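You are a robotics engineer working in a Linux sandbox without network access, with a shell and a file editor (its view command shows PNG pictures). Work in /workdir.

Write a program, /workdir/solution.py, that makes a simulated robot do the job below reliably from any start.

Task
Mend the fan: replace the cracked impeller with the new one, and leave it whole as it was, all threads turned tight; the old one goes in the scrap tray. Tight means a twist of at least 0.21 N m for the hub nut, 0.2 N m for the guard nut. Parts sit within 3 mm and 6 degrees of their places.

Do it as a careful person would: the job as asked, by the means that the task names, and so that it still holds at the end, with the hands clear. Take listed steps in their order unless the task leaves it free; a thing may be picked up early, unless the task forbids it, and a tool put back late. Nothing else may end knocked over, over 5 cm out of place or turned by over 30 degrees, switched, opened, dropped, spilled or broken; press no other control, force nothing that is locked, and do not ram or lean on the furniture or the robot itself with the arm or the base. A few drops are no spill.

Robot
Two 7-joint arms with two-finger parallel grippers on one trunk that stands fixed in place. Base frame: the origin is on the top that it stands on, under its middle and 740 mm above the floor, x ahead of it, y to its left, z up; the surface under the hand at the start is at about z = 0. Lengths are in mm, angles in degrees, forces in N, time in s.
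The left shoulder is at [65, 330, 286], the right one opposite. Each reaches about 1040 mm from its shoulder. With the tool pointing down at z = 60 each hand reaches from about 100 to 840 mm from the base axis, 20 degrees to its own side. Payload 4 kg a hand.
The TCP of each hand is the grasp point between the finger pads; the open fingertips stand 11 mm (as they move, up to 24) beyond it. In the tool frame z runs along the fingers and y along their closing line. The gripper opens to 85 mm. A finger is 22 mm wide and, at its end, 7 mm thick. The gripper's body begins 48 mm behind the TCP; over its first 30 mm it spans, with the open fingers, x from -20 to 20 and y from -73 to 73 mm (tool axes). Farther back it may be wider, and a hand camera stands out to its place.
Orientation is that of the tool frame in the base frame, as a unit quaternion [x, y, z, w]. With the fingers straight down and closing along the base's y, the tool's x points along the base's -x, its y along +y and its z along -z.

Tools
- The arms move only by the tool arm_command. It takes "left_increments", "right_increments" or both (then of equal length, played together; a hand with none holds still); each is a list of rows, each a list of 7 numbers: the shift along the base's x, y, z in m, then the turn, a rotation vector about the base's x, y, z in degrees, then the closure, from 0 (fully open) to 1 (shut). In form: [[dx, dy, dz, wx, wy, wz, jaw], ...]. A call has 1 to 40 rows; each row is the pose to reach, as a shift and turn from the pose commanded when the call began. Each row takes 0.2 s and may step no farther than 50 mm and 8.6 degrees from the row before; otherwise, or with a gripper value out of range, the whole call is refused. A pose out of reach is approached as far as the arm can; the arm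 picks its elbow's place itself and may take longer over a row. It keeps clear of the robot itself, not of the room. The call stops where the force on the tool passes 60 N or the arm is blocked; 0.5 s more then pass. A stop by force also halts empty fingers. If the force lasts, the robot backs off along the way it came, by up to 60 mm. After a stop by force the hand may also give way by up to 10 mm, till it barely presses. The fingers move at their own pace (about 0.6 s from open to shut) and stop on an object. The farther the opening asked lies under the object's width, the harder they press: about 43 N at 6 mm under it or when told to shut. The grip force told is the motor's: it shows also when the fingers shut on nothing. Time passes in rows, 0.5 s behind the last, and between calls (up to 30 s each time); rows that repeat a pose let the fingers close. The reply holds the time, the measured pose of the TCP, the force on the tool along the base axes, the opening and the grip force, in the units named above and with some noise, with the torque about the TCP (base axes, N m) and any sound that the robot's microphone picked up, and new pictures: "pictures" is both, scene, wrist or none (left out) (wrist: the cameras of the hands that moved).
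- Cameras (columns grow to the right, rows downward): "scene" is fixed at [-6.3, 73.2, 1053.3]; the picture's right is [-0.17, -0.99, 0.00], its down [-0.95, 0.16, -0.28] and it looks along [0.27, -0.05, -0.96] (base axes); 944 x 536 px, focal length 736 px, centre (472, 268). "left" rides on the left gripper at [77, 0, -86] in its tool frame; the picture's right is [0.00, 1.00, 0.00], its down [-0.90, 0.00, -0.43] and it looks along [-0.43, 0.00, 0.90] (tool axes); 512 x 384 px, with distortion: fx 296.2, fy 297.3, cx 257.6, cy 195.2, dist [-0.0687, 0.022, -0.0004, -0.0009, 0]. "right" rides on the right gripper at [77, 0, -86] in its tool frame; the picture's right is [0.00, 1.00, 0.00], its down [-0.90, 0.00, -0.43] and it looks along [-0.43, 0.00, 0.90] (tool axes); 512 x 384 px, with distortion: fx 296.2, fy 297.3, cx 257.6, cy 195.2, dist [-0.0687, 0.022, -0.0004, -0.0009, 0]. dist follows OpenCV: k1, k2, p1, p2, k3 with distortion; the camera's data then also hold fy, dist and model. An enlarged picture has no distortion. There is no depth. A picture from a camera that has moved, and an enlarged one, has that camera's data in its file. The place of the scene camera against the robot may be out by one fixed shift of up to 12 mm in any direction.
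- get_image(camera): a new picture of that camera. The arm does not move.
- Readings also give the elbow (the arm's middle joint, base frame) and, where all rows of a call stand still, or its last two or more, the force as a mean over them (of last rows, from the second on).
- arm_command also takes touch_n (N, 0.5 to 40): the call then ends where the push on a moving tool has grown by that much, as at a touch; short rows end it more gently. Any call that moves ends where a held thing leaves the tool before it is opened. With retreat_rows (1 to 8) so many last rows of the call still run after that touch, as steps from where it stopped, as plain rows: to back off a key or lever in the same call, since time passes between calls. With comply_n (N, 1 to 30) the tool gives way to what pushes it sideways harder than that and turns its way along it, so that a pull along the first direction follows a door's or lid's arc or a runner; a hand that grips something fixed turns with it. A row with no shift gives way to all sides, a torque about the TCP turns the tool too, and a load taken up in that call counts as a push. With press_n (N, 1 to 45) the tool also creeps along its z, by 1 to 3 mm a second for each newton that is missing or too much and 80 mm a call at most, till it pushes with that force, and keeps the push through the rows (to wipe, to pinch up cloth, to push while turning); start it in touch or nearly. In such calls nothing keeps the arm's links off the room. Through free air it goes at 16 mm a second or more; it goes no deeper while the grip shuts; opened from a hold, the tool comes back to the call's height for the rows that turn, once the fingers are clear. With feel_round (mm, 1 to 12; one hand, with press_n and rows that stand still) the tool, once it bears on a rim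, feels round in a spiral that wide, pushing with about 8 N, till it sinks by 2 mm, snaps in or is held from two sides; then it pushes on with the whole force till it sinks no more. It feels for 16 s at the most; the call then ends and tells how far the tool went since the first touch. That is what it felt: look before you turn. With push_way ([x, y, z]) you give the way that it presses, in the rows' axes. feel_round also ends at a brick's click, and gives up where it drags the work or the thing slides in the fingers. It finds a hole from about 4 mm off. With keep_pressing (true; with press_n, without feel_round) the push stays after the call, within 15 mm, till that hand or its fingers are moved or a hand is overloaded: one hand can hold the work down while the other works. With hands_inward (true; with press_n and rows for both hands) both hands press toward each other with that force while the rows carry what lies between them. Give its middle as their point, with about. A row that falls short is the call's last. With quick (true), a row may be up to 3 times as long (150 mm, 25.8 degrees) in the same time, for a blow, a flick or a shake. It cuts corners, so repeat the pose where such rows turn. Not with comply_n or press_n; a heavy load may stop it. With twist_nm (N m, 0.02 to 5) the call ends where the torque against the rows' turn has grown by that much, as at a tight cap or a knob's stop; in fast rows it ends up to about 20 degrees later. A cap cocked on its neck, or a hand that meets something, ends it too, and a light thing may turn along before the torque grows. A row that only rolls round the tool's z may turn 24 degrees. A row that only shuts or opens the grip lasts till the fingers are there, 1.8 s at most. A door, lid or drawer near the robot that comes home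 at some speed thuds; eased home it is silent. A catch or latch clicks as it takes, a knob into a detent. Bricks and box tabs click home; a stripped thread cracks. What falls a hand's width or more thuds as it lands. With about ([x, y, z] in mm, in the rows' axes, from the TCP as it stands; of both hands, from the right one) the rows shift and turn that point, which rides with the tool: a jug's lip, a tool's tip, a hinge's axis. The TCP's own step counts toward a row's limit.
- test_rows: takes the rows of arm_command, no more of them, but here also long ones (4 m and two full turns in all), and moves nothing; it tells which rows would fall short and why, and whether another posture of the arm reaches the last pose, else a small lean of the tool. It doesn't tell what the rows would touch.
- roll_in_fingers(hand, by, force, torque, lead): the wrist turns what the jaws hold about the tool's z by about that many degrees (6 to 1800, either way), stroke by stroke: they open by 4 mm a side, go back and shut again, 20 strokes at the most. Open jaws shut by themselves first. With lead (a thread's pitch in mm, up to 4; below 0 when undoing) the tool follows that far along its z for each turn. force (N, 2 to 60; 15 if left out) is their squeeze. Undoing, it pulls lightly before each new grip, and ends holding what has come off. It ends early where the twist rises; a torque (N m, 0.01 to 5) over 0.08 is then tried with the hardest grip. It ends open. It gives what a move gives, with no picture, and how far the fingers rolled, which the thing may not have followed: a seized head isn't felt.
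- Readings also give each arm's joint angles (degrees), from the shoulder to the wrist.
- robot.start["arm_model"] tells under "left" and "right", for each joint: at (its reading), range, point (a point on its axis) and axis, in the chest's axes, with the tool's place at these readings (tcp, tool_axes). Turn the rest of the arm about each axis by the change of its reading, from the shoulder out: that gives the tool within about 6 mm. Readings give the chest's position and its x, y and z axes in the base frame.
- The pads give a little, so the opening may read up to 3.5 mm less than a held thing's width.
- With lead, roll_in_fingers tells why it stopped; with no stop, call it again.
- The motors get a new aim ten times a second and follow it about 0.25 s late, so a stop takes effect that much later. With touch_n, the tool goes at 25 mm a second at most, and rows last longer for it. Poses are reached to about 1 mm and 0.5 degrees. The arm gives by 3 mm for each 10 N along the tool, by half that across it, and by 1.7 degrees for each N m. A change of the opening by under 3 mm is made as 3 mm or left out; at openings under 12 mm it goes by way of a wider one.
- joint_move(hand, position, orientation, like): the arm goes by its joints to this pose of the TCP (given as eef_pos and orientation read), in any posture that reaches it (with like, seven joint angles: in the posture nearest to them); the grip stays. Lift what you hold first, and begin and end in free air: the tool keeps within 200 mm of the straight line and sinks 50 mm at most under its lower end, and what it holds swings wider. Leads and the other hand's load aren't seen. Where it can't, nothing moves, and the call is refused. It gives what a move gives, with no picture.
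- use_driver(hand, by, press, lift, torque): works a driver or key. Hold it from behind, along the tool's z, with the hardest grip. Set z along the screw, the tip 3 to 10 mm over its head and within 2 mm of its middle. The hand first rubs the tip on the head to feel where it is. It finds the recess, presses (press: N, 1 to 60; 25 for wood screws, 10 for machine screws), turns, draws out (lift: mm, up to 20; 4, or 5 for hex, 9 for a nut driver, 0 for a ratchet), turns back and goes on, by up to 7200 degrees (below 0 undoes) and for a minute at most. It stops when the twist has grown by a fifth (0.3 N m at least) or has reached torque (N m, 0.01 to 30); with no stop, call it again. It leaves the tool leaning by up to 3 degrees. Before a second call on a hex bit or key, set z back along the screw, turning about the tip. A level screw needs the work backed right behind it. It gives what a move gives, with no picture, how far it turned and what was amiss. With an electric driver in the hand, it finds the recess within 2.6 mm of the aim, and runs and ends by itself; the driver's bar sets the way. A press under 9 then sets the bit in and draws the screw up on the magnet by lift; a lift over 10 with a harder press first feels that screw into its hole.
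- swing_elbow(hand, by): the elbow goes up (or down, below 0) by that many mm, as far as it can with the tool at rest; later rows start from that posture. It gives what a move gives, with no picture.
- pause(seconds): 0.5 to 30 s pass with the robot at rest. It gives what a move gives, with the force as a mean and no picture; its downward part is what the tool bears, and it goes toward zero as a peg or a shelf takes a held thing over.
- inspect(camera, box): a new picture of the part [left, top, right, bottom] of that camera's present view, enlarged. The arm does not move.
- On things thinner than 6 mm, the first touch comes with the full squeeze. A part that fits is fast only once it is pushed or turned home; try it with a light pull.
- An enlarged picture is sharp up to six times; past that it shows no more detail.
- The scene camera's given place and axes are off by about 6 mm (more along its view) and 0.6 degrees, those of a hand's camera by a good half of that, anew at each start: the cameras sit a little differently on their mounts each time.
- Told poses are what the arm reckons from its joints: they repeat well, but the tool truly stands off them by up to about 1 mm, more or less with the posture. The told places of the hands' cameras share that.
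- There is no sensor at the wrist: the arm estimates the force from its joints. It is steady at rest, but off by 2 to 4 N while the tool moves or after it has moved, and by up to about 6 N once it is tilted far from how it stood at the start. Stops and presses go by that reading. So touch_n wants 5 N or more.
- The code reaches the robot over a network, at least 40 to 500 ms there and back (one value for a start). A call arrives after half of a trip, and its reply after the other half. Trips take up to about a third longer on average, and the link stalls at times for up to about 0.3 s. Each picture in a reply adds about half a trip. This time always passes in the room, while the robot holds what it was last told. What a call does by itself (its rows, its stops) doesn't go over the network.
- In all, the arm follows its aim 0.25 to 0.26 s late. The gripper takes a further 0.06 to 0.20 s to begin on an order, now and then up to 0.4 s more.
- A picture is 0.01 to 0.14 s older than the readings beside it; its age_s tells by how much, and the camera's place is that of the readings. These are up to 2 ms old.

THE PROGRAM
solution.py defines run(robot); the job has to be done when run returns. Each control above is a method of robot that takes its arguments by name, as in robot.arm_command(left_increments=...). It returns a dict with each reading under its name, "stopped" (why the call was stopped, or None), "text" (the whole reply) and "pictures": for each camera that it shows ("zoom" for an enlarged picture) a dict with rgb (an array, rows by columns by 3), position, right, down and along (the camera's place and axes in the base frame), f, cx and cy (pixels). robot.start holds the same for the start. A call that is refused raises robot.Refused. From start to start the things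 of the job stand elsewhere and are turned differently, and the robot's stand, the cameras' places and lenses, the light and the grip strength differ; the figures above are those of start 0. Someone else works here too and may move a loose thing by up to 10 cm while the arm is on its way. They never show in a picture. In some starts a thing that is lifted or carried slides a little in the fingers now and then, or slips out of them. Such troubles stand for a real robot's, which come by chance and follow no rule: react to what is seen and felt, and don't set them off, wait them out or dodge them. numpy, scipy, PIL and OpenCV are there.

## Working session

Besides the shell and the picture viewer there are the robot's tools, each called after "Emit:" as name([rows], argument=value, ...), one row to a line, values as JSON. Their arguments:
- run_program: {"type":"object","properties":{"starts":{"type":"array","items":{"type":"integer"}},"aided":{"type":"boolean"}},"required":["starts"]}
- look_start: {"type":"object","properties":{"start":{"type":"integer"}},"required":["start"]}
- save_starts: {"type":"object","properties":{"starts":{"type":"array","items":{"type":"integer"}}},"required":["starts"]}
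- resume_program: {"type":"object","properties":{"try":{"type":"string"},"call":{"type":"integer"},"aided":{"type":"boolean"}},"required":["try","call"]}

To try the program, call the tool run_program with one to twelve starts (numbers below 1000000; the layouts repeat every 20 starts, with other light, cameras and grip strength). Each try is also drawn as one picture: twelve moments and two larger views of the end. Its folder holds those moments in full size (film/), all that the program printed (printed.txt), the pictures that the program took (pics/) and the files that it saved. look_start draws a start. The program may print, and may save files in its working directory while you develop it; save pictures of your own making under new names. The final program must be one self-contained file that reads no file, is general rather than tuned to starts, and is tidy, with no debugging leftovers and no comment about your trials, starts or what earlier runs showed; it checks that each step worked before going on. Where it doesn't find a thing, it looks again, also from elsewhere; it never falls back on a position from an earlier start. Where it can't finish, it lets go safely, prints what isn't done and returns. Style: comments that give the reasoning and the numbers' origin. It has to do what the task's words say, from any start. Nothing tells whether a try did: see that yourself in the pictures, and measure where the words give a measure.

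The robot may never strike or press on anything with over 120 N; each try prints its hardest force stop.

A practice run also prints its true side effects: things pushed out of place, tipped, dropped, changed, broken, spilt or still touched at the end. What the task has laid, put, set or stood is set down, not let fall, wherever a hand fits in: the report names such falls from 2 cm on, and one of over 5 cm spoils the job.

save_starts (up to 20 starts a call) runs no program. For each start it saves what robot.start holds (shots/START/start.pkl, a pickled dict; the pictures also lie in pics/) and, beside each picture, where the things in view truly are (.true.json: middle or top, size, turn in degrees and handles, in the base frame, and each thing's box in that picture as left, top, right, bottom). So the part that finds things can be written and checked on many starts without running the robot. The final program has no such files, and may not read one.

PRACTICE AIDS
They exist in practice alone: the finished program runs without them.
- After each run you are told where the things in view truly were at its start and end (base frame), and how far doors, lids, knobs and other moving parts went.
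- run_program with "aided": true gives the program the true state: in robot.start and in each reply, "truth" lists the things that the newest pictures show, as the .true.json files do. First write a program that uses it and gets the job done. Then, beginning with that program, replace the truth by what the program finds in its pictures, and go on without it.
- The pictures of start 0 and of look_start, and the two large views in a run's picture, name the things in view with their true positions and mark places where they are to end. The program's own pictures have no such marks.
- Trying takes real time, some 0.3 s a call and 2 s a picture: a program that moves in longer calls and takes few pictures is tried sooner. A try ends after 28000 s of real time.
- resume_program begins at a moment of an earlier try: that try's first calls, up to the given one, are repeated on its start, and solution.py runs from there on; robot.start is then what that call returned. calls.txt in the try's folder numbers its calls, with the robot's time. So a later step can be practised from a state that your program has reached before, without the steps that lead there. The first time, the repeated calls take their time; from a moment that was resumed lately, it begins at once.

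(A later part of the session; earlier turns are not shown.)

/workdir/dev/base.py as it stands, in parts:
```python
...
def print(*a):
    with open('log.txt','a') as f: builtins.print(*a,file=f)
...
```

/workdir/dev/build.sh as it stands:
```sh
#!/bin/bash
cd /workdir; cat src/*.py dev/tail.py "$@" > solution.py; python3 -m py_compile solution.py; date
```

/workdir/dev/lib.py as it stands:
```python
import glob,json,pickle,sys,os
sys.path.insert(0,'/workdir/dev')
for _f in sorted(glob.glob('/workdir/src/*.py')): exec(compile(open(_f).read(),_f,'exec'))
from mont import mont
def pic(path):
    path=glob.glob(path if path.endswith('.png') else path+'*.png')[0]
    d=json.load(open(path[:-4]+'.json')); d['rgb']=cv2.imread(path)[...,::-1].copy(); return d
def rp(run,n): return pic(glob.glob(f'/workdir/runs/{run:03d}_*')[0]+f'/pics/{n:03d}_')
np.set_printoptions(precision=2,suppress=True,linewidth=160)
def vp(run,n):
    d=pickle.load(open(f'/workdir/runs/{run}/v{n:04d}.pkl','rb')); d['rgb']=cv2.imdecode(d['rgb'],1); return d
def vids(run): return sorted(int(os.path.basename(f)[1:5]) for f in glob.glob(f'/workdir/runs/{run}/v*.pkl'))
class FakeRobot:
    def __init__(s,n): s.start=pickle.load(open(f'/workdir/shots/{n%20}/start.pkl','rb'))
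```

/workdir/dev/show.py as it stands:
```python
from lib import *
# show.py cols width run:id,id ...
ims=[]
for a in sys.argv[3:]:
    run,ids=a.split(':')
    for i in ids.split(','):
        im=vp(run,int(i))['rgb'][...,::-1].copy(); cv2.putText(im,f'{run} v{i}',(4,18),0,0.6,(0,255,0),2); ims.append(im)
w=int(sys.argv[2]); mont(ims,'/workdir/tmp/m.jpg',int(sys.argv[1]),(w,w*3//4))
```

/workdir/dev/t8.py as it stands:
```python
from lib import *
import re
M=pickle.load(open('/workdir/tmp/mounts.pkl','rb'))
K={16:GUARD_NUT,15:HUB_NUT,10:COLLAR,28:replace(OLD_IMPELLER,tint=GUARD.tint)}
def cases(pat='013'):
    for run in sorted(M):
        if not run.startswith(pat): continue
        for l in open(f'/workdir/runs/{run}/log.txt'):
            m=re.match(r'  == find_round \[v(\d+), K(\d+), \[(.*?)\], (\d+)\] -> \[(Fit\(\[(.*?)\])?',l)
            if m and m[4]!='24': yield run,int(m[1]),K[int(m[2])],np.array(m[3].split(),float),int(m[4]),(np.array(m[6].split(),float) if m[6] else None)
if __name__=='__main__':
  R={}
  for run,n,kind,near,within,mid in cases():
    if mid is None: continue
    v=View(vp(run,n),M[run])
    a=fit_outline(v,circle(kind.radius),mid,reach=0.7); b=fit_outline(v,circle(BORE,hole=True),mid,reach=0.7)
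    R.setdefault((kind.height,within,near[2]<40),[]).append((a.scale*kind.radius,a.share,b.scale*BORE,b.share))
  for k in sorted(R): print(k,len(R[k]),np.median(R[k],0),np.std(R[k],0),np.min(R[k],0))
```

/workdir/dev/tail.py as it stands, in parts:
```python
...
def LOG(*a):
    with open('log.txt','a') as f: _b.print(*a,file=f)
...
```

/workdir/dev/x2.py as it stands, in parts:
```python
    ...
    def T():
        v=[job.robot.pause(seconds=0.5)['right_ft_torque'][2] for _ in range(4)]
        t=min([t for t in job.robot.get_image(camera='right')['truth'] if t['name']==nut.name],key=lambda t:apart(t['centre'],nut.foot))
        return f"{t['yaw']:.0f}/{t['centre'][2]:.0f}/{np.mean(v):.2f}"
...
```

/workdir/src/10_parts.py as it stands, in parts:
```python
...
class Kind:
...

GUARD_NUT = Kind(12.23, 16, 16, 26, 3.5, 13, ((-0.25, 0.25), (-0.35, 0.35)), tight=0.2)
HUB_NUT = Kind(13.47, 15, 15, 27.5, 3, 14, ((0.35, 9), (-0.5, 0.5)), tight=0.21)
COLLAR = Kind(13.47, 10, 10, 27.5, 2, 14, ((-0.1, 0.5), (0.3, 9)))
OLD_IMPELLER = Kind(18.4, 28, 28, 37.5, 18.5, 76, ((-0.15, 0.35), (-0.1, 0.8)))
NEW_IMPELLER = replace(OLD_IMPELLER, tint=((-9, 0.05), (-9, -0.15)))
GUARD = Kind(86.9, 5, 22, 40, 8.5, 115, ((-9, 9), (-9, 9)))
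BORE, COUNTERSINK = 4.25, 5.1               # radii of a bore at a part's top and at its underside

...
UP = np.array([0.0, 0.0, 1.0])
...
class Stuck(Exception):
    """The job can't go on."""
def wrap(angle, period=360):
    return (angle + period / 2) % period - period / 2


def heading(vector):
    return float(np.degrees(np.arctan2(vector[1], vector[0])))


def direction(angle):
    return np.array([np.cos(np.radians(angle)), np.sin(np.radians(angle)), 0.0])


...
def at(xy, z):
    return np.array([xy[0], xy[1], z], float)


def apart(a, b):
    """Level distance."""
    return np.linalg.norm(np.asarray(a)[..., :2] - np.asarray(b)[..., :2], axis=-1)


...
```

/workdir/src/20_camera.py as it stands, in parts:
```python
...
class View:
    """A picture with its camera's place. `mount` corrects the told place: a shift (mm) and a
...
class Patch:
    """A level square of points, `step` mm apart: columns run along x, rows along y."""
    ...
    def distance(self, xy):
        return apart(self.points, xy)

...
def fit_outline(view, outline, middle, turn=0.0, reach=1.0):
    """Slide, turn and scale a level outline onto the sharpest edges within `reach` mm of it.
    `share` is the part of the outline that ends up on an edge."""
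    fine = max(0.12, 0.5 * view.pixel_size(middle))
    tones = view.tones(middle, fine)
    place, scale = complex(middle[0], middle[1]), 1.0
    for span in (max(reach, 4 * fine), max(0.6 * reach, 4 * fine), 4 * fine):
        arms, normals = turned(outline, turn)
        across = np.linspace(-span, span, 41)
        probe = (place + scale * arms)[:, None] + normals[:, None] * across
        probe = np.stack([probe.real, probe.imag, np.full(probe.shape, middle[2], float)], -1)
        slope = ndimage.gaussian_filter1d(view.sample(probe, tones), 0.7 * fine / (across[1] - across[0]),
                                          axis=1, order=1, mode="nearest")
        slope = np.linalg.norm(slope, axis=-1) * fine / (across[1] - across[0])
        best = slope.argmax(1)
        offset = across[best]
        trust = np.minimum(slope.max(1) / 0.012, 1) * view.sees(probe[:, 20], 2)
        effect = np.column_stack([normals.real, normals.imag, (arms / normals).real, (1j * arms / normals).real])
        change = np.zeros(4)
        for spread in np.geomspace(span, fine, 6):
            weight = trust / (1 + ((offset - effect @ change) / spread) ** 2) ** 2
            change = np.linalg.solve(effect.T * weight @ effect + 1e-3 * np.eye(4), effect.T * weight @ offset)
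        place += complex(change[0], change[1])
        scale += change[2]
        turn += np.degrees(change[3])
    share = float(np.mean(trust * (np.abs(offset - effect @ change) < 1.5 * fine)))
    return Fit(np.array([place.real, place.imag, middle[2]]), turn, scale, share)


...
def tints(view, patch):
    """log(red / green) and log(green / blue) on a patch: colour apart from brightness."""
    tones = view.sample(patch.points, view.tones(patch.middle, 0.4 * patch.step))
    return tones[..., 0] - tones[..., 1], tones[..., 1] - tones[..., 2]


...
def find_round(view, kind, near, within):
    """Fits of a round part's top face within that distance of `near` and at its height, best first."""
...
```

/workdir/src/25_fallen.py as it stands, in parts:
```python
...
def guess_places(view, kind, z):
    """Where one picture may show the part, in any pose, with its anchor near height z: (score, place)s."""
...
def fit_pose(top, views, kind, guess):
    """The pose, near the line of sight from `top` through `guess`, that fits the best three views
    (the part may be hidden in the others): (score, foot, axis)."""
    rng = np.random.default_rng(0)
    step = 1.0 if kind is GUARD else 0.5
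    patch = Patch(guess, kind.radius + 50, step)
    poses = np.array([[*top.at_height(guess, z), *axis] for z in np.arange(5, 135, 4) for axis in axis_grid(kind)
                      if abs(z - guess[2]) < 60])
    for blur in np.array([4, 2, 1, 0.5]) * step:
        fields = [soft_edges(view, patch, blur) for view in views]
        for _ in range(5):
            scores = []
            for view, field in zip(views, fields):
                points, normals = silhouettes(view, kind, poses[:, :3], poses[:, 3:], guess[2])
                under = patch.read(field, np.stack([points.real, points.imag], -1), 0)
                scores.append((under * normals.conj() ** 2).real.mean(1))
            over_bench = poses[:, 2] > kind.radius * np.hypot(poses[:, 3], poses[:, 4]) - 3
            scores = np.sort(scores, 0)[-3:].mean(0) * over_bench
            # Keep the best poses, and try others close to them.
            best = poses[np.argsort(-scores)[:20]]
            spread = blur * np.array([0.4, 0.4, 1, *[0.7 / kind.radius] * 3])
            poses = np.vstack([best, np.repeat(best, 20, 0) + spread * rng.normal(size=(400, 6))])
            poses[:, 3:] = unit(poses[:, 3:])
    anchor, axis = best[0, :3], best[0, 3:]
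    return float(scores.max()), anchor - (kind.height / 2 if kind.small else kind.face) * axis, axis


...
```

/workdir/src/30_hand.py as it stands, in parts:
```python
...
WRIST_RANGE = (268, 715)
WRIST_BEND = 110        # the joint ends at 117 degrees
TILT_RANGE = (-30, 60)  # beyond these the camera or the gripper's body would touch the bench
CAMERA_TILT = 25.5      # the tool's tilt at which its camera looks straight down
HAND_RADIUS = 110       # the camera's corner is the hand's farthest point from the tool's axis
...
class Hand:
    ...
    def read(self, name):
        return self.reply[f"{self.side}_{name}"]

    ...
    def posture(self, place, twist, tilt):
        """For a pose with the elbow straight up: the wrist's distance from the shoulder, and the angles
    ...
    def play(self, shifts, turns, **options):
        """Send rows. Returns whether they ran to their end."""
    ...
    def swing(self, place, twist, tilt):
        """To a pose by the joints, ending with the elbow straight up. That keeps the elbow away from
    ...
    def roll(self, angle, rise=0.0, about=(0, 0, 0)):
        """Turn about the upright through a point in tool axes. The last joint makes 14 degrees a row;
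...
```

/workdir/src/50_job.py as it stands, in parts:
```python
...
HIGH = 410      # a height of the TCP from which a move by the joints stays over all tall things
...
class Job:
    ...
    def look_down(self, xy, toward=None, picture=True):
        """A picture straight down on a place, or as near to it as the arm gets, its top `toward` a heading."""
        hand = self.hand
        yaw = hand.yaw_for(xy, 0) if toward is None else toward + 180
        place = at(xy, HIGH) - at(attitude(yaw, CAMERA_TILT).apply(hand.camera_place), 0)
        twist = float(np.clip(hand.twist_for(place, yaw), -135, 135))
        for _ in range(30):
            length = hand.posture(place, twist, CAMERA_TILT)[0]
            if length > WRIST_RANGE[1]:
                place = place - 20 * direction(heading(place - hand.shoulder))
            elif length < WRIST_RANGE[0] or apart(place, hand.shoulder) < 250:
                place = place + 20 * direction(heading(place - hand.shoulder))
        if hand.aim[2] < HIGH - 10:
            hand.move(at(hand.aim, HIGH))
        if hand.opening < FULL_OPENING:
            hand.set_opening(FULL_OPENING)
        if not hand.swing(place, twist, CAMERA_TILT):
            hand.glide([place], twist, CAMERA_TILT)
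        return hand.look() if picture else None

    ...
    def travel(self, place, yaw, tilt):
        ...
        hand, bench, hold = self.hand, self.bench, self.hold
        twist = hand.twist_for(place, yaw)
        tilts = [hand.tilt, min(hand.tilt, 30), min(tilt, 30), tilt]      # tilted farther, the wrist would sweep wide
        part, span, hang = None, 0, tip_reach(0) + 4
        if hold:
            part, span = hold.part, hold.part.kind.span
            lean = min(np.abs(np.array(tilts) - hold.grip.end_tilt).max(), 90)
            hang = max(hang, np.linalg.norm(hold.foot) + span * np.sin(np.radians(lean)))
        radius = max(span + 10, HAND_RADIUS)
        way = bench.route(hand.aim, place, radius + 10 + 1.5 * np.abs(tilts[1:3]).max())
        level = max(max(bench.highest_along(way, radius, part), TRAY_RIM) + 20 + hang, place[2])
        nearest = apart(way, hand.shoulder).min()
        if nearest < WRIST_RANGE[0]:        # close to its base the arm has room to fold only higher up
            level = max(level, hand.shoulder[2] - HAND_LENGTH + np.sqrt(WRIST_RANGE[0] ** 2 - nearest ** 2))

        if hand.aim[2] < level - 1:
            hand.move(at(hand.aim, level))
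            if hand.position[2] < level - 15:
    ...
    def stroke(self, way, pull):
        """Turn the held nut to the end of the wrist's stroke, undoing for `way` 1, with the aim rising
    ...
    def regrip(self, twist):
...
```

```bash
cd /workdir; grep -n "twist_nm\|roll_in" dev/*.py tmp/src_v1/*.py | cut -c1-220; tail -3 runs/013_start0/calls.txt | cut -c1-200; python3 - <<'E'
import sys; sys.path.insert(0,'/workdir/dev'); from sub import sub
sub('10','Kind(12.23,','Kind(12.27,'); sub('10','Kind(13.47, 15','Kind(13.27, 15'); sub('10','Kind(13.47, 10','Kind(13.27, 10'); sub('10','Kind(18.4,','Kind(18.27,')
sub('10','BORE, COUNTERSINK = 4.25, 5.1 ','BORE, COUNTERSINK = 4.33, 5.1 ')
sub('20','< 1.5 * fine)','< 2 * fine)')
sub('25','''            over_bench = poses[:, 2] > kind.radius * np.hypot(poses[:, 3], poses[:, 4]) - 3
            scores = np.sort(scores, 0)[-3:].mean(0) * over_bench
''','''            lowest = poses[:, 2] - rise * np.abs(poses[:, 5]) - min(0.9 * kind.span, GUARD.radius) * np.hypot(*poses[:, 3:5].T)
            scores = np.sort(scores, 0)[-3:].mean(0) * (lowest > -4) * (kind.small or poses[:, 5] > 0.45)
''')
sub('25','''                scores.append((under * normals.conj() ** 2).real.mean(1))
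''','''                wanted = normals.conj() ** 2
                if not kind.small:      # or rings seen edge on would fit any straight edge
                    wanted -= wanted.mean(1, keepdims=True) * np.abs(wanted.mean(1, keepdims=True))
                scores.append((under * wanted).real.mean(1))
''')
sub('25','''    step = 1.0 if kind is GUARD else 0.5
    patch = Patch(guess''','''    step, rise = 1.0 if kind is GUARD else 0.5, kind.height / 2 if kind.small else kind.face
    patch = Patch(guess''')
sub('25','anchor - (kind.height / 2 if kind.small else kind.face) * axis','anchor - rise * axis')
sub('30','''TILT_RANGE = (-30''','''LEAN_BACK = 10          # the upper arm's limit, as the side wall may be only 230 mm from the shoulder
TILT_RANGE = (-30''')
sub('50','''        for _ in range(30):
            length = hand.posture(place, twist, CAMERA_TILT)[0]
            if length > WRIST_RANGE[1]:
                place = place - 20 * direction(heading(place - hand.shoulder))
            elif length < WRIST_RANGE[0] or apart(place, hand.shoulder) < 250:
                place = place + 20 * direction(heading(place - hand.shoulder))
''','''        outward = direction(heading(place - hand.shoulder))
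        for _ in range(60):
            length, _, upper, _, bend = hand.posture(place, twist, CAMERA_TILT)
            if upper < -LEAN_BACK or apart(place, hand.shoulder) < WRIST_RANGE[0]:
                place = place + 10 * outward
            elif bend > WRIST_BEND and abs(twist) > 60:
                twist *= 0.95
            elif length > WRIST_RANGE[1]:
                place = place - 20 * outward
''')
sub('50','''        radius = max(span + 10, HAND_RADIUS)
''','''        elif hand.aim[2] > HIGH - 10 and hand.posture(at(place, HIGH), twist, tilts[2])[0] < WRIST_RANGE[1]:
            # Up there the upper arm stands nearly upright, and rows would leave the elbow behind.
            hand.swing(at(place, HIGH), twist, tilts[2])
            tilts[:2] = hand.tilt, hand.tilt
        radius = max(span + 10, HAND_RADIUS)
''')
E
cd dev; cat > t9.py <<'E'
from t8 import *
R={}
for run,n,kind,near,within,mid in cases():
    v=View(vp(run,n),M[run]); f=find_round(v,kind,near,within)
    if not f: print('none',run,n,kind.height); continue
    R.setdefault((kind.height,within,bool(near[2]<40)),[]).append((f[0].scale,f[0].share))
for k in sorted(R): print(k,len(R[k]),np.percentile(R[k],[0,50,100],axis=0).T.round(3).tolist())
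for run,top,ids,g in [('013_start11',428,range(439,448,2),[255.69,-258.3,12]),('013_start11',428,range(439,448,2),[258.14,-333.7,108]),('013_start18',437,range(448,457,2),[327.6,-230.97,12]),('013_start9',439,range(450,459,2),[142.13,-515.81,12])]:
    V=lambda n:View(vp(run,n),M[run]); print(run,fit_pose(V(top),[V(i) for i in ids],NEW_IMPELLER,np.array(g,float)))
E
python3 t9.py; python3 show.py 3 520 013_start11:428,433,434,439,463 013_start18:437
```

```text
dev/base.py:69:        spin(a,sign*300,0,dz=1.25*300/360,per=14,twist_nm=1.0)
dev/p2.py:25:        a.call('roll_in_fingers',hand='right',by=-360,force=40,lead=-1.5)
dev/p4.py:16:        spin(a,-180,18,hold=2,press_n=5,twist_nm=0.12)
dev/p5.py:7:        spin(a,-240,18,dz=-1.25*240/360,twist_nm=0.25,per=23.5 if i<7 else 8)
dev/p6.py:19:    a.call('roll_in_fingers',hand='right',by=180,force=40,lead=1.25,torque=0.3); st(robot,a,'roll')
dev/p6.py:20:    a.call('roll_in_fingers',hand='right',by=90,force=40,lead=1.25,torque=0.4); st(robot,a,'roll')
dev/p6.py:21:    a.call('roll_in_fingers',hand='right',by=90,force=60,lead=1.25,torque=0.8); st(robot,a,'roll')
1735 2243.7 s arm_command
1736 2243.7 s inspect
1737 2245.4 s arm_command
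none 013_start11 424 28
none 013_start18 433 28
(10, 8, False) 8 [[0.995, 0.999, 1.002], [0.66, 0.788, 0.847]]
(10, 10, False) 17 [[0.955, 1.001, 1.027], [0.854, 0.958, 1.0]]
(10, 15, False) 8 [[0.997, 1.002, 1.007], [0.604, 0.715, 0.889]]
(10, 15, True) 16 [[0.994, 0.998, 1.0], [0.889, 1.0, 1.0]]
(15, 8, False) 8 [[0.998, 1.001, 1.004], [0.826, 0.875, 0.896]]
(15, 10, False) 10 [[0.996, 1.001, 1.049], [0.958, 0.979, 1.0]]
(15, 15, False) 8 [[0.995, 0.997, 1.0], [0.84, 0.872, 0.917]]
(15, 15, True) 8 [[0.993, 0.995, 1.001], [0.889, 0.951, 0.958]]
(16, 8, False) 16 [[0.994, 0.998, 0.999], [0.846, 0.918, 0.938]]
(16, 10, False) 16 [[0.99, 0.998, 1.041], [0.943, 0.979, 0.986]]
(16, 15, False) 16 [[0.993, 0.998, 1.005], [0.826, 0.891, 0.924]]
(16, 15, True) 17 [[0.996, 1.0, 1.003], [0.917, 0.938, 0.958]]
(28, 8, False) 8 [[0.994, 0.998, 1.003], [0.764, 0.806, 0.902]]
(28, 10, False) 8 [[0.989, 0.999, 1.003], [0.931, 0.962, 0.993]]
(28, 15, False) 8 [[0.993, 0.998, 1.0], [0.729, 0.752, 0.809]]
(28, 15, True) 17 [[0.997, 1.0, 1.004], [0.875, 0.903, 0.958]]
013_start11 (0.27380717791538484, array([ 279.11, -266.99,   22.31]), array([-0.29,  0.07,  0.95]))
013_start11 (0.23465669869562944, array([ 271.12, -337.09,   51.55]), array([-0.8 ,  0.03,  0.6 ]))
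013_start18 (1.016410298918806, array([ 328.82, -230.29,    0.97]), array([ 0.01, -0.04,  1.  ]))
013_start9 (1.0037899930981204, array([ 142.24, -518.22,    0.75]), array([ 0.02, -0.01,  1.  ]))
```

View /workdir/tmp/m.jpg

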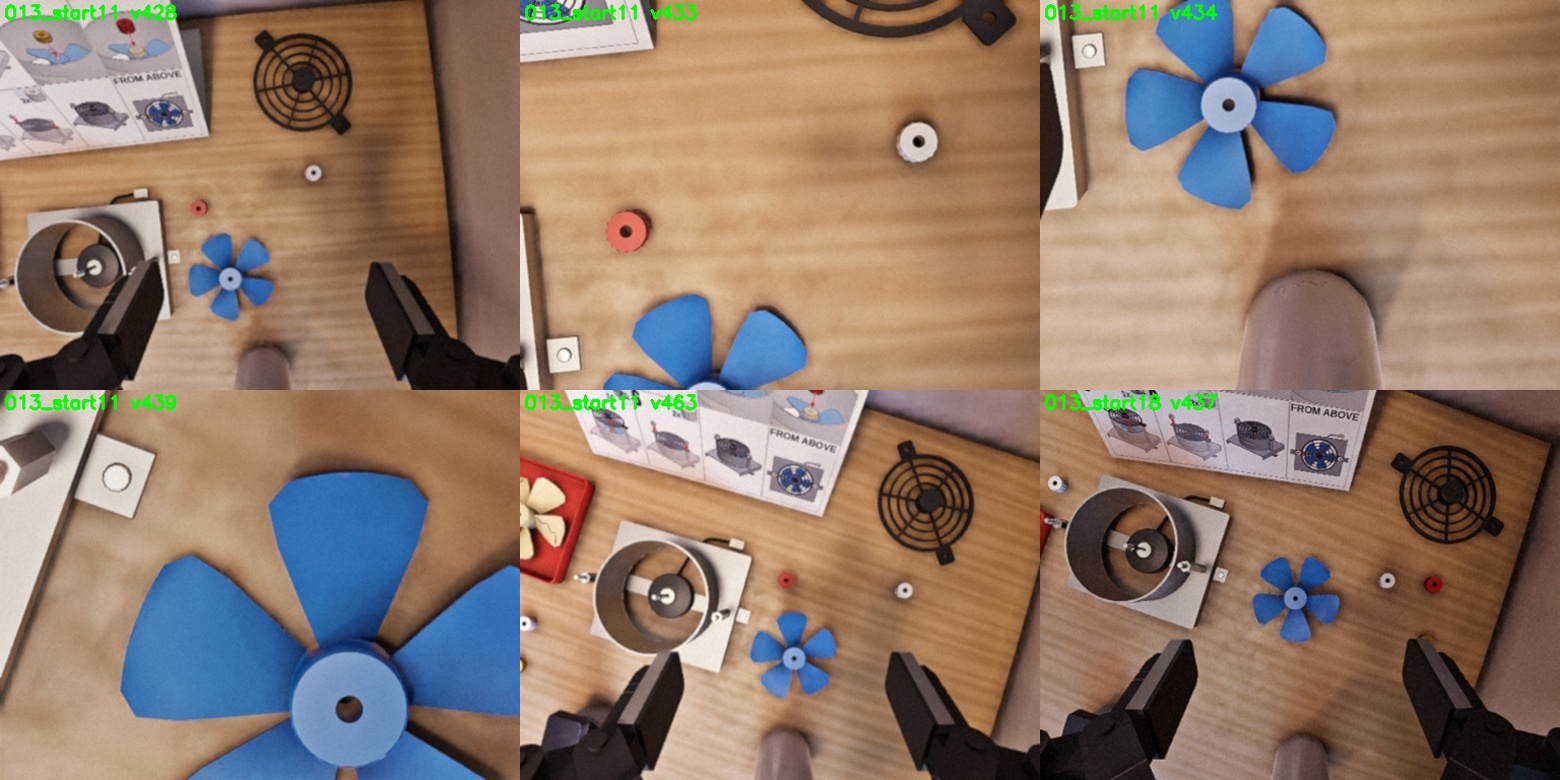

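```bash
cd /workdir; python3 - <<'E'
import sys; sys.path.insert(0,'/workdir/dev'); from sub import sub
sub('25','''                wanted = normals.conj() ** 2
                if not kind.small:      # or rings seen edge on would fit any straight edge
                    wanted -= wanted.mean(1, keepdims=True) * np.abs(wanted.mean(1, keepdims=True))
                scores.append((under * wanted).real.mean(1))
''','''                scores.append((under * normals.conj() ** 2).real.mean(1))
''')
sub('25','''    return points, 1j * (ends - points) / np.sqrt(lengths * lengths.mean(1, keepdims=True))
''','''    squares = -(ends - points) ** 2 / (lengths * lengths.mean(1, keepdims=True))
    if not kind.small:      # take out what they have in common, or rings seen edge on would fit any straight edge
        squares -= squares.mean(1, keepdims=True) * np.abs(squares.mean(1, keepdims=True))
    return points, np.sqrt(squares)
''')
E
cd dev; cat > t10.py <<'E'
from t8 import *
R={}
def tint_at(v,kind,mid):
    p=Patch(mid,kind.radius,0.5); d=p.distance(mid); m=(d>BORE+1)&(d<0.75*kind.radius)
    return [t[m].mean() for t in tints(v,p)]
for run,n,kind,near,within,mid in cases('01'):
    if mid is None: continue
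    v=View(vp(run,n),M[run]); t=tint_at(v,kind,mid)
    R.setdefault((kind.height,bool(t[0]+t[1]<-0.1 and kind.height==28)),[]).append(t)
for k in sorted(R): print(k,len(R[k]),np.percentile(R[k],[0,5,50,95,100],axis=0).T.round(2).tolist())
v=View(vp('013_start11',434),M['013_start11']); print(tint_at(v,NEW_IMPELLER,np.array([234,-299,28.])))
for z in (12,62): print(guess_places(v,replace(NEW_IMPELLER,tint=GUARD.tint),z))
E
python3 t10.py; grep -h -i "twist\|torque" ../runs/00[5-8]*/printed.txt | cut -c1-260 | head -20
```

```text
(10, False) 97 [[0.06, 0.09, 0.18, 0.32, 0.37], [0.39, 0.45, 0.61, 0.79, 0.87]]
(15, False) 88 [[0.57, 0.61, 0.86, 1.15, 1.2], [-0.21, -0.18, -0.04, 0.08, 0.13]]
(16, False) 184 [[-0.12, -0.02, 0.02, 0.1, 0.16], [-0.15, -0.08, -0.03, 0.04, 0.06]]
(28, False) 41 [[0.01, 0.03, 0.09, 0.19, 0.2], [0.11, 0.14, 0.21, 0.3, 0.31]]
(28, True) 53 [[-0.78, -0.71, -0.4, -0.21, -0.14], [-0.58, -0.55, -0.43, -0.29, -0.25]]
[np.float32(-0.066726886), np.float32(-0.14073151)]
[(0.9792912006378174, array([ 230.5 , -290.71,   12.  ])), (0.5517932772636414, array([ 277.3 , -198.31,   12.  ])), (0.44633787870407104, array([ 241.3 , -231.91,   12.  ])), (0.43849050998687744, array([ 198.1 , -308.71,   12.  ]))]
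[(0.9357807040214539, array([ 242.7, -296.7,   62. ])), (0.48658841848373413, array([ 287.1, -216.3,   62. ])), (0.4835650324821472, array([ 218.7, -338.7,   62. ])), (0.4769602417945862, array([ 251.1, -245.1,   62. ]))]
['stopped', 'text', 'clock', 'left_eef_pos', 'left_orientation', 'left_ft_force', 'left_ft_torque', 'left_width', 'left_finger_force', 'left_joint angles', 'left_elbow', 'right_eef_pos', 'right_orientation', 'right_ft_force', 'right_ft_torque', 'right_width', 
spin t139.6 p[325.5 -20.0 139.8] e[0.2 -0.2 139.4] F[0.4 -1.0 0.2] Tz 0.16 w25.6 g33.6 q[90 36 62 109 -38 58 -51] stopped in row 2 (right hand): the torque grew by the amount asked; the commanded pose is now the measured one 
```

```bash
cd /workdir; python3 - <<'E'
import sys; sys.path.insert(0,'/workdir/dev'); from sub import sub
sub('10','((-0.25, 0.25), (-0.35, 0.35))','((-0.25, 0.25), (-0.35, 0.25))')
sub('10','((0.35, 9), (-0.5, 0.5))','((0.25, 9), (-0.5, 0.3))')
sub('10','((-0.1, 0.5), (0.3, 9))','((-0.1, 0.5), (0.2, 9))')
sub('10','((-0.15, 0.35), (-0.1, 0.8))','((-0.15, 0.35), (-0.05, 0.8))')
sub('10','((-9, 0.05), (-9, -0.15))','((-9, 0.1), (-9, 0))')
E
cat > dev/x3.py <<'E'

class _Done(Exception): pass
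def _yaw(job):
    nut=job.hold.part
    return min([t for t in job.robot.get_image(camera='right')['truth'] if t['name']==nut.name],key=lambda t:apart(t['centre'],nut.foot))['yaw']
def _tw(job,angle,per,thr):
    hand=job.hand; n=int(abs(angle)/per); sh=np.linspace(0,1,n+1)[1:,None]; y0=hand.yaw
    ok=hand.play(sh*0*UP,sh*angle*UP,twist_nm=thr)
    if ok: hand.yaw+=angle
    hand.tilt=0
    return '-' if ok else f'{wrap(hand.yaw-y0):.0f}'
def _undo(job,tag):
    hand=job.hand; job.regrip(0); out=[_yaw(job)]
    for a in [3]*8+[15]*2: hand.roll(a); out.append(f"{_yaw(job):.0f}/{hand.read('ft_torque')[2]}")
    LOG('RAMP undo',tag,*out)
def _probe(job):
    hand=job.hand; nut=job.hold.part
    _undo(job,'orig')
    job.regrip(-100); hand.roll(200,0.7)
    for per in (3,10):
        out=[]
        for thr in (0.2,0.2,0.25,0.25,0.3,0.3):
            job.regrip(20); out.append(f'{thr}:{_tw(job,-40,per,thr)}'); hand.roll(20-hand.twist)
        LOG('RAMP loose',per,*out)
    job.regrip(100); hand.roll(-200,-0.7); job.regrip(30); out=[]
    for i in range(24): hand.roll(-3); out.append(f"{_yaw(job):.0f}/{np.mean([job.robot.pause(seconds=0.5)['right_ft_torque'][2] for _ in range(3)]):.2f}")
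    LOG('RAMP tighten',*out)
    for per in (3,10):
        out=[]
        for thr in (0.2,0.25,0.3,0.3,0.35,0.4,0.45,0.5,0.6,0.8):
            job.regrip(20); out.append(f'{thr}:{_tw(job,-40,per,thr)}({_yaw(job):.0f})')
        LOG('RAMP tight',per,*out,'grip',hand.read('finger_force'))
    job.regrip(150); job.stroke(-1,0); LOG('RAMP long',_yaw(job)); _undo(job,'mine')
    raise Stuck('probe')
Job.unscrew=_probe
Job.stand_clear=lambda s:None
E
dev/build.sh dev/x3.py
```

```text
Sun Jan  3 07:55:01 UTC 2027
```

Emit:
run_program(starts=[9,3,8,20], aided=true)

```text
start 9: the program ran to its end; ended at 447 s after 460 calls; force stops 0; side effects: fan nut is still touched; picture: runs/014_start9/film.png
truly, at the start (base frame, mm): new impeller middle [159.0, -589.0, 14.0], turned -45.0 degrees; clamp collar middle [325.0, -320.0, 67.0], turned -90.0 degrees; fan guard middle [325.0, -320.0, 111.0], turned -90.0 degrees; hub nut middle [325.0, -320.0, 79.0], turned -90.0 degrees; guard nut middle [325.0, -220.0, 113.0], turned -90.0 degrees; guard nut middle [325.0, -420.0, 113.0], turned -90.0 degrees; cracked impeller middle [325.0, -322.0, 48.0], turned -90.0 degrees; fan scrap top [443.0, -46.0, 4.0], turned -94.0 degrees; freezer fan leaflet middle [585.0, -425.0, 133.0], turned -90.0 degrees; scrap tray middle [443.0, -46.0, 14.0], turned -94.0 degrees; square punch middle [476.0, 133.0, 21.0], turned -90.0 degrees; round punch middle [414.0, 133.0, 21.0], turned -90.0 degrees; round punch middle [476.0, 195.0, 21.0], turned -90.0 degrees; square punch middle [414.0, 195.0, 21.0], turned -90.0 degrees; round mould middle [330.0, 118.0, 10.0], turned -78.0 degrees
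truly, at the end (base frame, mm): new impeller middle [159.0, -589.0, 14.0], turned -45.0 degrees; clamp collar middle [325.0, -320.0, 67.0], turned -90.0 degrees; fan guard middle [325.0, -320.0, 111.0], turned -90.0 degrees; hub nut middle [325.0, -320.0, 79.0], turned -90.0 degrees; guard nut middle [325.0, -220.0, 113.0], turned -90.0 degrees; guard nut middle [325.0, -420.0, 113.0], turned -74.0 degrees; cracked impeller middle [325.0, -322.0, 48.0], turned -90.0 degrees; fan scrap top [443.0, -46.0, 4.0], turned -94.0 degrees; freezer fan leaflet middle [585.0, -425.0, 133.0], turned -90.0 degrees; scrap tray middle [443.0, -46.0, 14.0], turned -94.0 degrees; coil spring middle [245.0, 630.0, 25.0], turned -90.0 degrees; coil spring middle [245.0, 568.0, 25.0], turned -90.0 degrees
The fan isn't mended: probe.
The guard nut is in its place in the fan.
The guard nut is in its place in the fan.
The guard is in its place in the fan.
The hub nut is in its place in the fan.
The collar is in its place in the fan.
The cracked impeller is in its place in the fan.
The new impeller is off the fan.

start 3: the program ran to its end; ended at 502 s after 459 calls; force stops 0; side effects: fan nut is still touched; picture: runs/014_start3/film.png
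truly, at the start (base frame, mm): new impeller middle [315.0, -259.0, 14.0], turned 149.0 degrees; clamp collar middle [325.0, -20.0, 67.0], turned -90.0 degrees; fan guard middle [325.0, -20.0, 111.0], turned -90.0 degrees; hub nut middle [325.0, -20.0, 79.0], turned -90.0 degrees; guard nut middle [325.0, 80.0, 113.0], turned -90.0 degrees; guard nut middle [325.0, -120.0, 113.0], turned -90.0 degrees; cracked impeller middle [325.0, -22.0, 48.0], turned -90.0 degrees; fan scrap top [228.0, 241.0, 4.0], turned -97.0 degrees; freezer fan leaflet middle [567.0, -103.0, 133.0], turned -89.0 degrees; scrap tray middle [228.0, 241.0, 14.0], turned -97.0 degrees; round punch middle [414.0, 433.0, 21.0], turned -90.0 degrees; square punch middle [476.0, 433.0, 21.0], turned -90.0 degrees; round mould middle [330.0, 418.0, 10.0], turned -78.0 degrees
truly, at the end (base frame, mm): new impeller middle [315.0, -259.0, 14.0], turned 149.0 degrees; clamp collar middle [325.0, -20.0, 67.0], turned -90.0 degrees; fan guard middle [325.0, -20.0, 111.0], turned -90.0 degrees; hub nut middle [325.0, -20.0, 79.0], turned -90.0 degrees; guard nut middle [325.0, 80.0, 113.0], turned -90.0 degrees; guard nut middle [325.0, -120.0, 113.0], turned -77.0 degrees; cracked impeller middle [325.0, -22.0, 48.0], turned -90.0 degrees; fan scrap top [228.0, 241.0, 4.0], turned -97.0 degrees; freezer fan leaflet middle [567.0, -103.0, 133.0], turned -89.0 degrees; scrap tray middle [228.0, 241.0, 14.0], turned -97.0 degrees; thumb nut middle [245.0, 668.0, 8.0], turned -90.0 degrees; square mould middle [250.0, 573.0, 10.0], turned -84.0 degrees
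The fan isn't mended: probe.
The guard nut is in its place in the fan.
The guard nut is in its place in the fan.
The guard is in its place in the fan.
The hub nut is in its place in the fan.
The collar is in its place in the fan.
The cracked impeller is in its place in the fan.
The new impeller is off the fan.

start 8: the program ran to its end; ended at 477 s after 462 calls; force stops 0; side effects: fan nut is still touched; picture: runs/014_start8/film.png
truly, at the start (base frame, mm): new impeller middle [209.0, -372.0, 14.0], turned -96.0 degrees; clamp collar middle [325.0, -70.0, 67.0], turned -90.0 degrees; fan guard middle [325.0, -70.0, 111.0], turned -90.0 degrees; hub nut middle [325.0, -70.0, 79.0], turned -90.0 degrees; guard nut middle [325.0, 30.0, 113.0], turned -90.0 degrees; guard nut middle [325.0, -170.0, 113.0], turned -90.0 degrees; cracked impeller middle [325.0, -72.0, 48.0], turned -90.0 degrees; fan scrap top [279.0, 194.0, 4.0], turned -83.0 degrees; freezer fan leaflet middle [582.0, 2.0, 133.0], turned -97.0 degrees; scrap tray middle [279.0, 194.0, 14.0], turned -83.0 degrees
truly, at the end (base frame, mm): new impeller middle [209.0, -372.0, 14.0], turned -96.0 degrees; clamp collar middle [325.0, -70.0, 67.0], turned -90.0 degrees; fan guard middle [325.0, -70.0, 111.0], turned -90.0 degrees; hub nut middle [325.0, -70.0, 79.0], turned -90.0 degrees; guard nut middle [325.0, 30.0, 113.0], turned -90.0 degrees; guard nut middle [325.0, -170.0, 113.0], turned -84.0 degrees; cracked impeller middle [325.0, -72.0, 48.0], turned -90.0 degrees; fan scrap top [279.0, 194.0, 4.0], turned -83.0 degrees; freezer fan leaflet middle [582.0, 2.0, 133.0], turned -97.0 degrees; scrap tray middle [279.0, 194.0, 14.0], turned -83.0 degrees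; thumb nut middle [245.0, 618.0, 8.0], turned -90.0 degrees
The fan isn't mended: probe.
The guard nut is in its place in the fan.
The guard nut is in its place in the fan.
The guard is in its place in the fan.
The hub nut is in its place in the fan.
The collar is in its place in the fan.
The cracked impeller is in its place in the fan.
The new impeller is off the fan.

start 20: the program ran to its end; ended at 518 s after 441 calls; force stops 0; side effects: fan nut is still touched; picture: runs/014_start20/film.png
truly, at the start (base frame, mm): new impeller middle [210.0, -241.0, 14.0], turned 176.0 degrees; clamp collar middle [325.0, 80.0, 67.0], turned -90.0 degrees; fan guard middle [325.0, 80.0, 111.0], turned -90.0 degrees; hub nut middle [325.0, 80.0, 79.0], turned -90.0 degrees; guard nut middle [325.0, 180.0, 113.0], turned -90.0 degrees; guard nut middle [325.0, -20.0, 113.0], turned -90.0 degrees; cracked impeller middle [325.0, 78.0, 48.0], turned -90.0 degrees; fan scrap top [275.0, 341.0, 4.0], turned -101.0 degrees; freezer fan leaflet middle [583.0, 31.0, 133.0], turned -90.0 degrees; scrap tray middle [275.0, 341.0, 14.0], turned -101.0 degrees
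truly, at the end (base frame, mm): new impeller middle [210.0, -241.0, 14.0], turned 176.0 degrees; clamp collar middle [325.0, 80.0, 67.0], turned -90.0 degrees; fan guard middle [325.0, 80.0, 111.0], turned -90.0 degrees; hub nut middle [325.0, 80.0, 79.0], turned -90.0 degrees; guard nut middle [325.0, 180.0, 113.0], turned -90.0 degrees; guard nut middle [325.0, -20.0, 113.0], turned -65.0 degrees; cracked impeller middle [325.0, 78.0, 48.0], turned -90.0 degrees; fan scrap top [275.0, 341.0, 4.0], turned -101.0 degrees; freezer fan leaflet middle [583.0, 31.0, 133.0], turned -90.0 degrees; scrap tray middle [275.0, 341.0, 14.0], turned -101.0 degrees; round mould middle [249.0, 595.0, 10.0], turned -99.0 degrees; square mould middle [249.0, 673.0, 10.0], turned -84.0 degrees
The fan isn't mended: probe.
The guard nut is in its place in the fan.
The guard nut is in its place in the fan.
The guard is in its place in the fan.
The hub nut is in its place in the fan.
The collar is in its place in the fan.
The cracked impeller is in its place in the fan.
The new impeller is off the fan.
```

```bash
cd /workdir; for f in runs/014*/log.txt; do echo $f; grep -E "RAMP|REFUSED|Error|leant" $f; done
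```

```text
runs/014_start20/log.txt
RAMP undo orig -90.0 -86/-0.17 -83/0.05 -80/-0.03 -77/0.0 -74/-0.06 -71/-0.03 -68/0.1 -64/0.06 -49/0.01 -34/0.0
RAMP loose 3 0.2:-22 0.2:-11 0.25:- 0.25:- 0.3:- 0.3:-
RAMP loose 10 0.2:- 0.2:- 0.25:- 0.25:- 0.3:- 0.3:-
RAMP tighten -36/-0.16 -39/0.09 -42/-0.05 -45/0.04 -48/0.13 -51/-0.07 -53/-0.03 -56/-0.16 -60/-0.01 -62/-0.15 -65/-0.21 -68/-0.20 -71/0.09 -74/0.10 -77/0.05 -80/-0.11 -83/-0.18 -85/-0.05 -87/-0.04 -89/0.20 -91/-0.12 -93/-0.04 -95/-0.12 -98/-0.02
RAMP tight 3 0.2:-2(-98) 0.25:-2(-98) 0.3:-10(-104) 0.3:-7(-104) 0.35:-8(-104) 0.4:-9(-104) 0.45:-12(-106) 0.5:-13(-106) 0.6:-(-109) 0.8:-(-109) grip 45.6
RAMP tight 10 0.2:-1(-103) 0.25:-7(-104) 0.3:-13(-110) 0.3:-21(-110) 0.35:-16(-110) 0.4:-20(-110) 0.45:-19(-110) 0.5:-17(-110) 0.6:-18(-110) 0.8:-(-110) grip 45.4
RAMP long -111.0
RAMP undo mine -111.0 -111/-0.42 -111/-0.43 -111/-0.62 -108/-0.13 -105/-0.42 -102/-0.37 -99/-0.18 -96/-0.26 -80/0.1 -65/0.11
runs/014_start3/log.txt
RAMP undo orig -90.0 -88/-0.08 -85/0.19 -83/0.17 -80/-0.04 -77/0.01 -75/0.06 -72/0.03 -69/0.05 -54/0.06 -39/0.08
RAMP loose 3 0.2:- 0.2:- 0.25:- 0.25:-31 0.3:- 0.3:-
RAMP loose 10 0.2:- 0.2:- 0.25:- 0.25:- 0.3:- 0.3:-
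RAMP tighten -40/-0.05 -44/-0.03 -46/-0.12 -49/-0.07 -52/-0.04 -55/0.04 -58/0.04 -61/0.04 -65/0.02 -67/0.04 -70/0.00 -73/-0.00 -76/-0.10 -79/-0.17 -82/-0.08 -85/-0.07 -88/-0.10 -91/-0.15 -93/-0.10 -96/0.05 -99/0.02 -101/0.23 -103/0.21 -105/0.35
RAMP tight 3 0.2:-1(-107) 0.25:-3(-107) 0.3:-2(-108) 0.3:-2(-108) 0.35:-2(-108) 0.4:-2(-108) 0.45:-(-110) 0.5:-5(-110) 0.6:-8(-110) 0.8:-(-110) grip 49.5
RAMP tight 10 0.2:-3(-110) 0.25:-5(-111) 0.3:-5(-111) 0.3:-4(-111) 0.35:-5(-111) 0.4:-5(-111) 0.45:-7(-111) 0.5:-7(-111) 0.6:-8(-111) 0.8:-(-111) grip 49.9
RAMP long -111.0
RAMP undo mine -111.0 -111/-0.34 -111/-0.23 -111/-0.08 -111/-0.11 -111/-0.26 -111/-0.44 -110/-0.49 -108/-0.13 -92/0.12 -77/0.03
runs/014_start8/log.txt
RAMP undo orig -90.0 -87/0.29 -84/0.12 -81/0.1 -78/0.22 -75/0.03 -72/0.09 -69/0.14 -66/0.15 -51/0.15 -36/0.16
RAMP loose 3 0.2:-11 0.2:- 0.25:- 0.25:-19 0.3:- 0.3:-
RAMP loose 10 0.2:- 0.2:-4 0.25:- 0.25:- 0.3:- 0.3:-
RAMP tighten -41/0.23 -44/0.37 -47/0.35 -50/0.40 -53/0.35 -56/0.23 -59/0.12 -62/0.14 -65/0.24 -68/0.27 -71/0.43 -74/0.30 -78/0.18 -81/0.32 -84/0.20 -88/0.24 -91/0.15 -95/0.23 -98/0.51 -101/0.43 -104/0.50 -106/0.67 -108/0.64 -109/0.58
RAMP tight 3 0.2:-0(-109) 0.25:-0(-109) 0.3:-0(-109) 0.3:0(-109) 0.35:-0(-110) 0.4:-0(-110) 0.45:-(-110) 0.5:-1(-110) 0.6:-2(-110) 0.8:-(-110) grip 43.6
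RAMP tight 10 0.2:-37(-110) 0.25:-(-110) 0.3:-1(-110) 0.3:-3(-110) 0.35:-(-110) 0.4:-(-111) 0.45:-1(-111) 0.5:-2(-111) 0.6:-(-111) 0.8:-(-111) grip 43.9
RAMP long -111.0
RAMP undo mine -111.0 -111/-0.29 -111/-0.09 -111/-0.18 -111/-0.18 -111/-0.06 -111/-0.04 -111/0.13 -111/-0.18 -100/-0.02 -84/0.14
runs/014_start9/log.txt
RAMP undo orig -90.0 -88/-0.27 -85/-0.12 -82/-0.12 -80/0.01 -76/0.0 -74/-0.05 -70/0.04 -67/0.04 -53/-0.05 -38/0.07
RAMP loose 3 0.2:- 0.2:-13 0.25:- 0.25:- 0.3:- 0.3:-
RAMP loose 10 0.2:- 0.2:- 0.25:- 0.25:- 0.3:- 0.3:-
RAMP tighten -38/0.07 -41/0.05 -43/0.10 -47/0.04 -50/0.01 -52/-0.01 -56/-0.07 -58/0.05 -62/0.06 -65/0.08 -68/-0.04 -71/-0.05 -74/-0.05 -77/-0.12 -80/0.11 -82/0.06 -85/-0.06 -88/-0.02 -91/0.08 -93/-0.04 -96/-0.04 -99/0.09 -101/0.10 -103/0.25
RAMP tight 3 0.2:-1(-104) 0.25:-2(-105) 0.3:-2(-105) 0.3:-2(-106) 0.35:-3(-106) 0.4:-4(-106) 0.45:-4(-106) 0.5:-6(-107) 0.6:-4(-107) 0.8:-(-110) grip 47.5
RAMP tight 10 0.2:-4(-109) 0.25:-5(-110) 0.3:-7(-110) 0.3:-9(-110) 0.35:-8(-110) 0.4:-8(-111) 0.45:-10(-111) 0.5:-9(-111) 0.6:-(-111) 0.8:-(-111) grip 47.7
RAMP long -111.0
RAMP undo mine -111.0 -111/-0.25 -111/-0.08 -111/-0.12 -111/-0.3 -111/-0.54 -110/-0.44 -107/-0.25 -105/-0.27 -89/-0.06 -74/-0.11
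```

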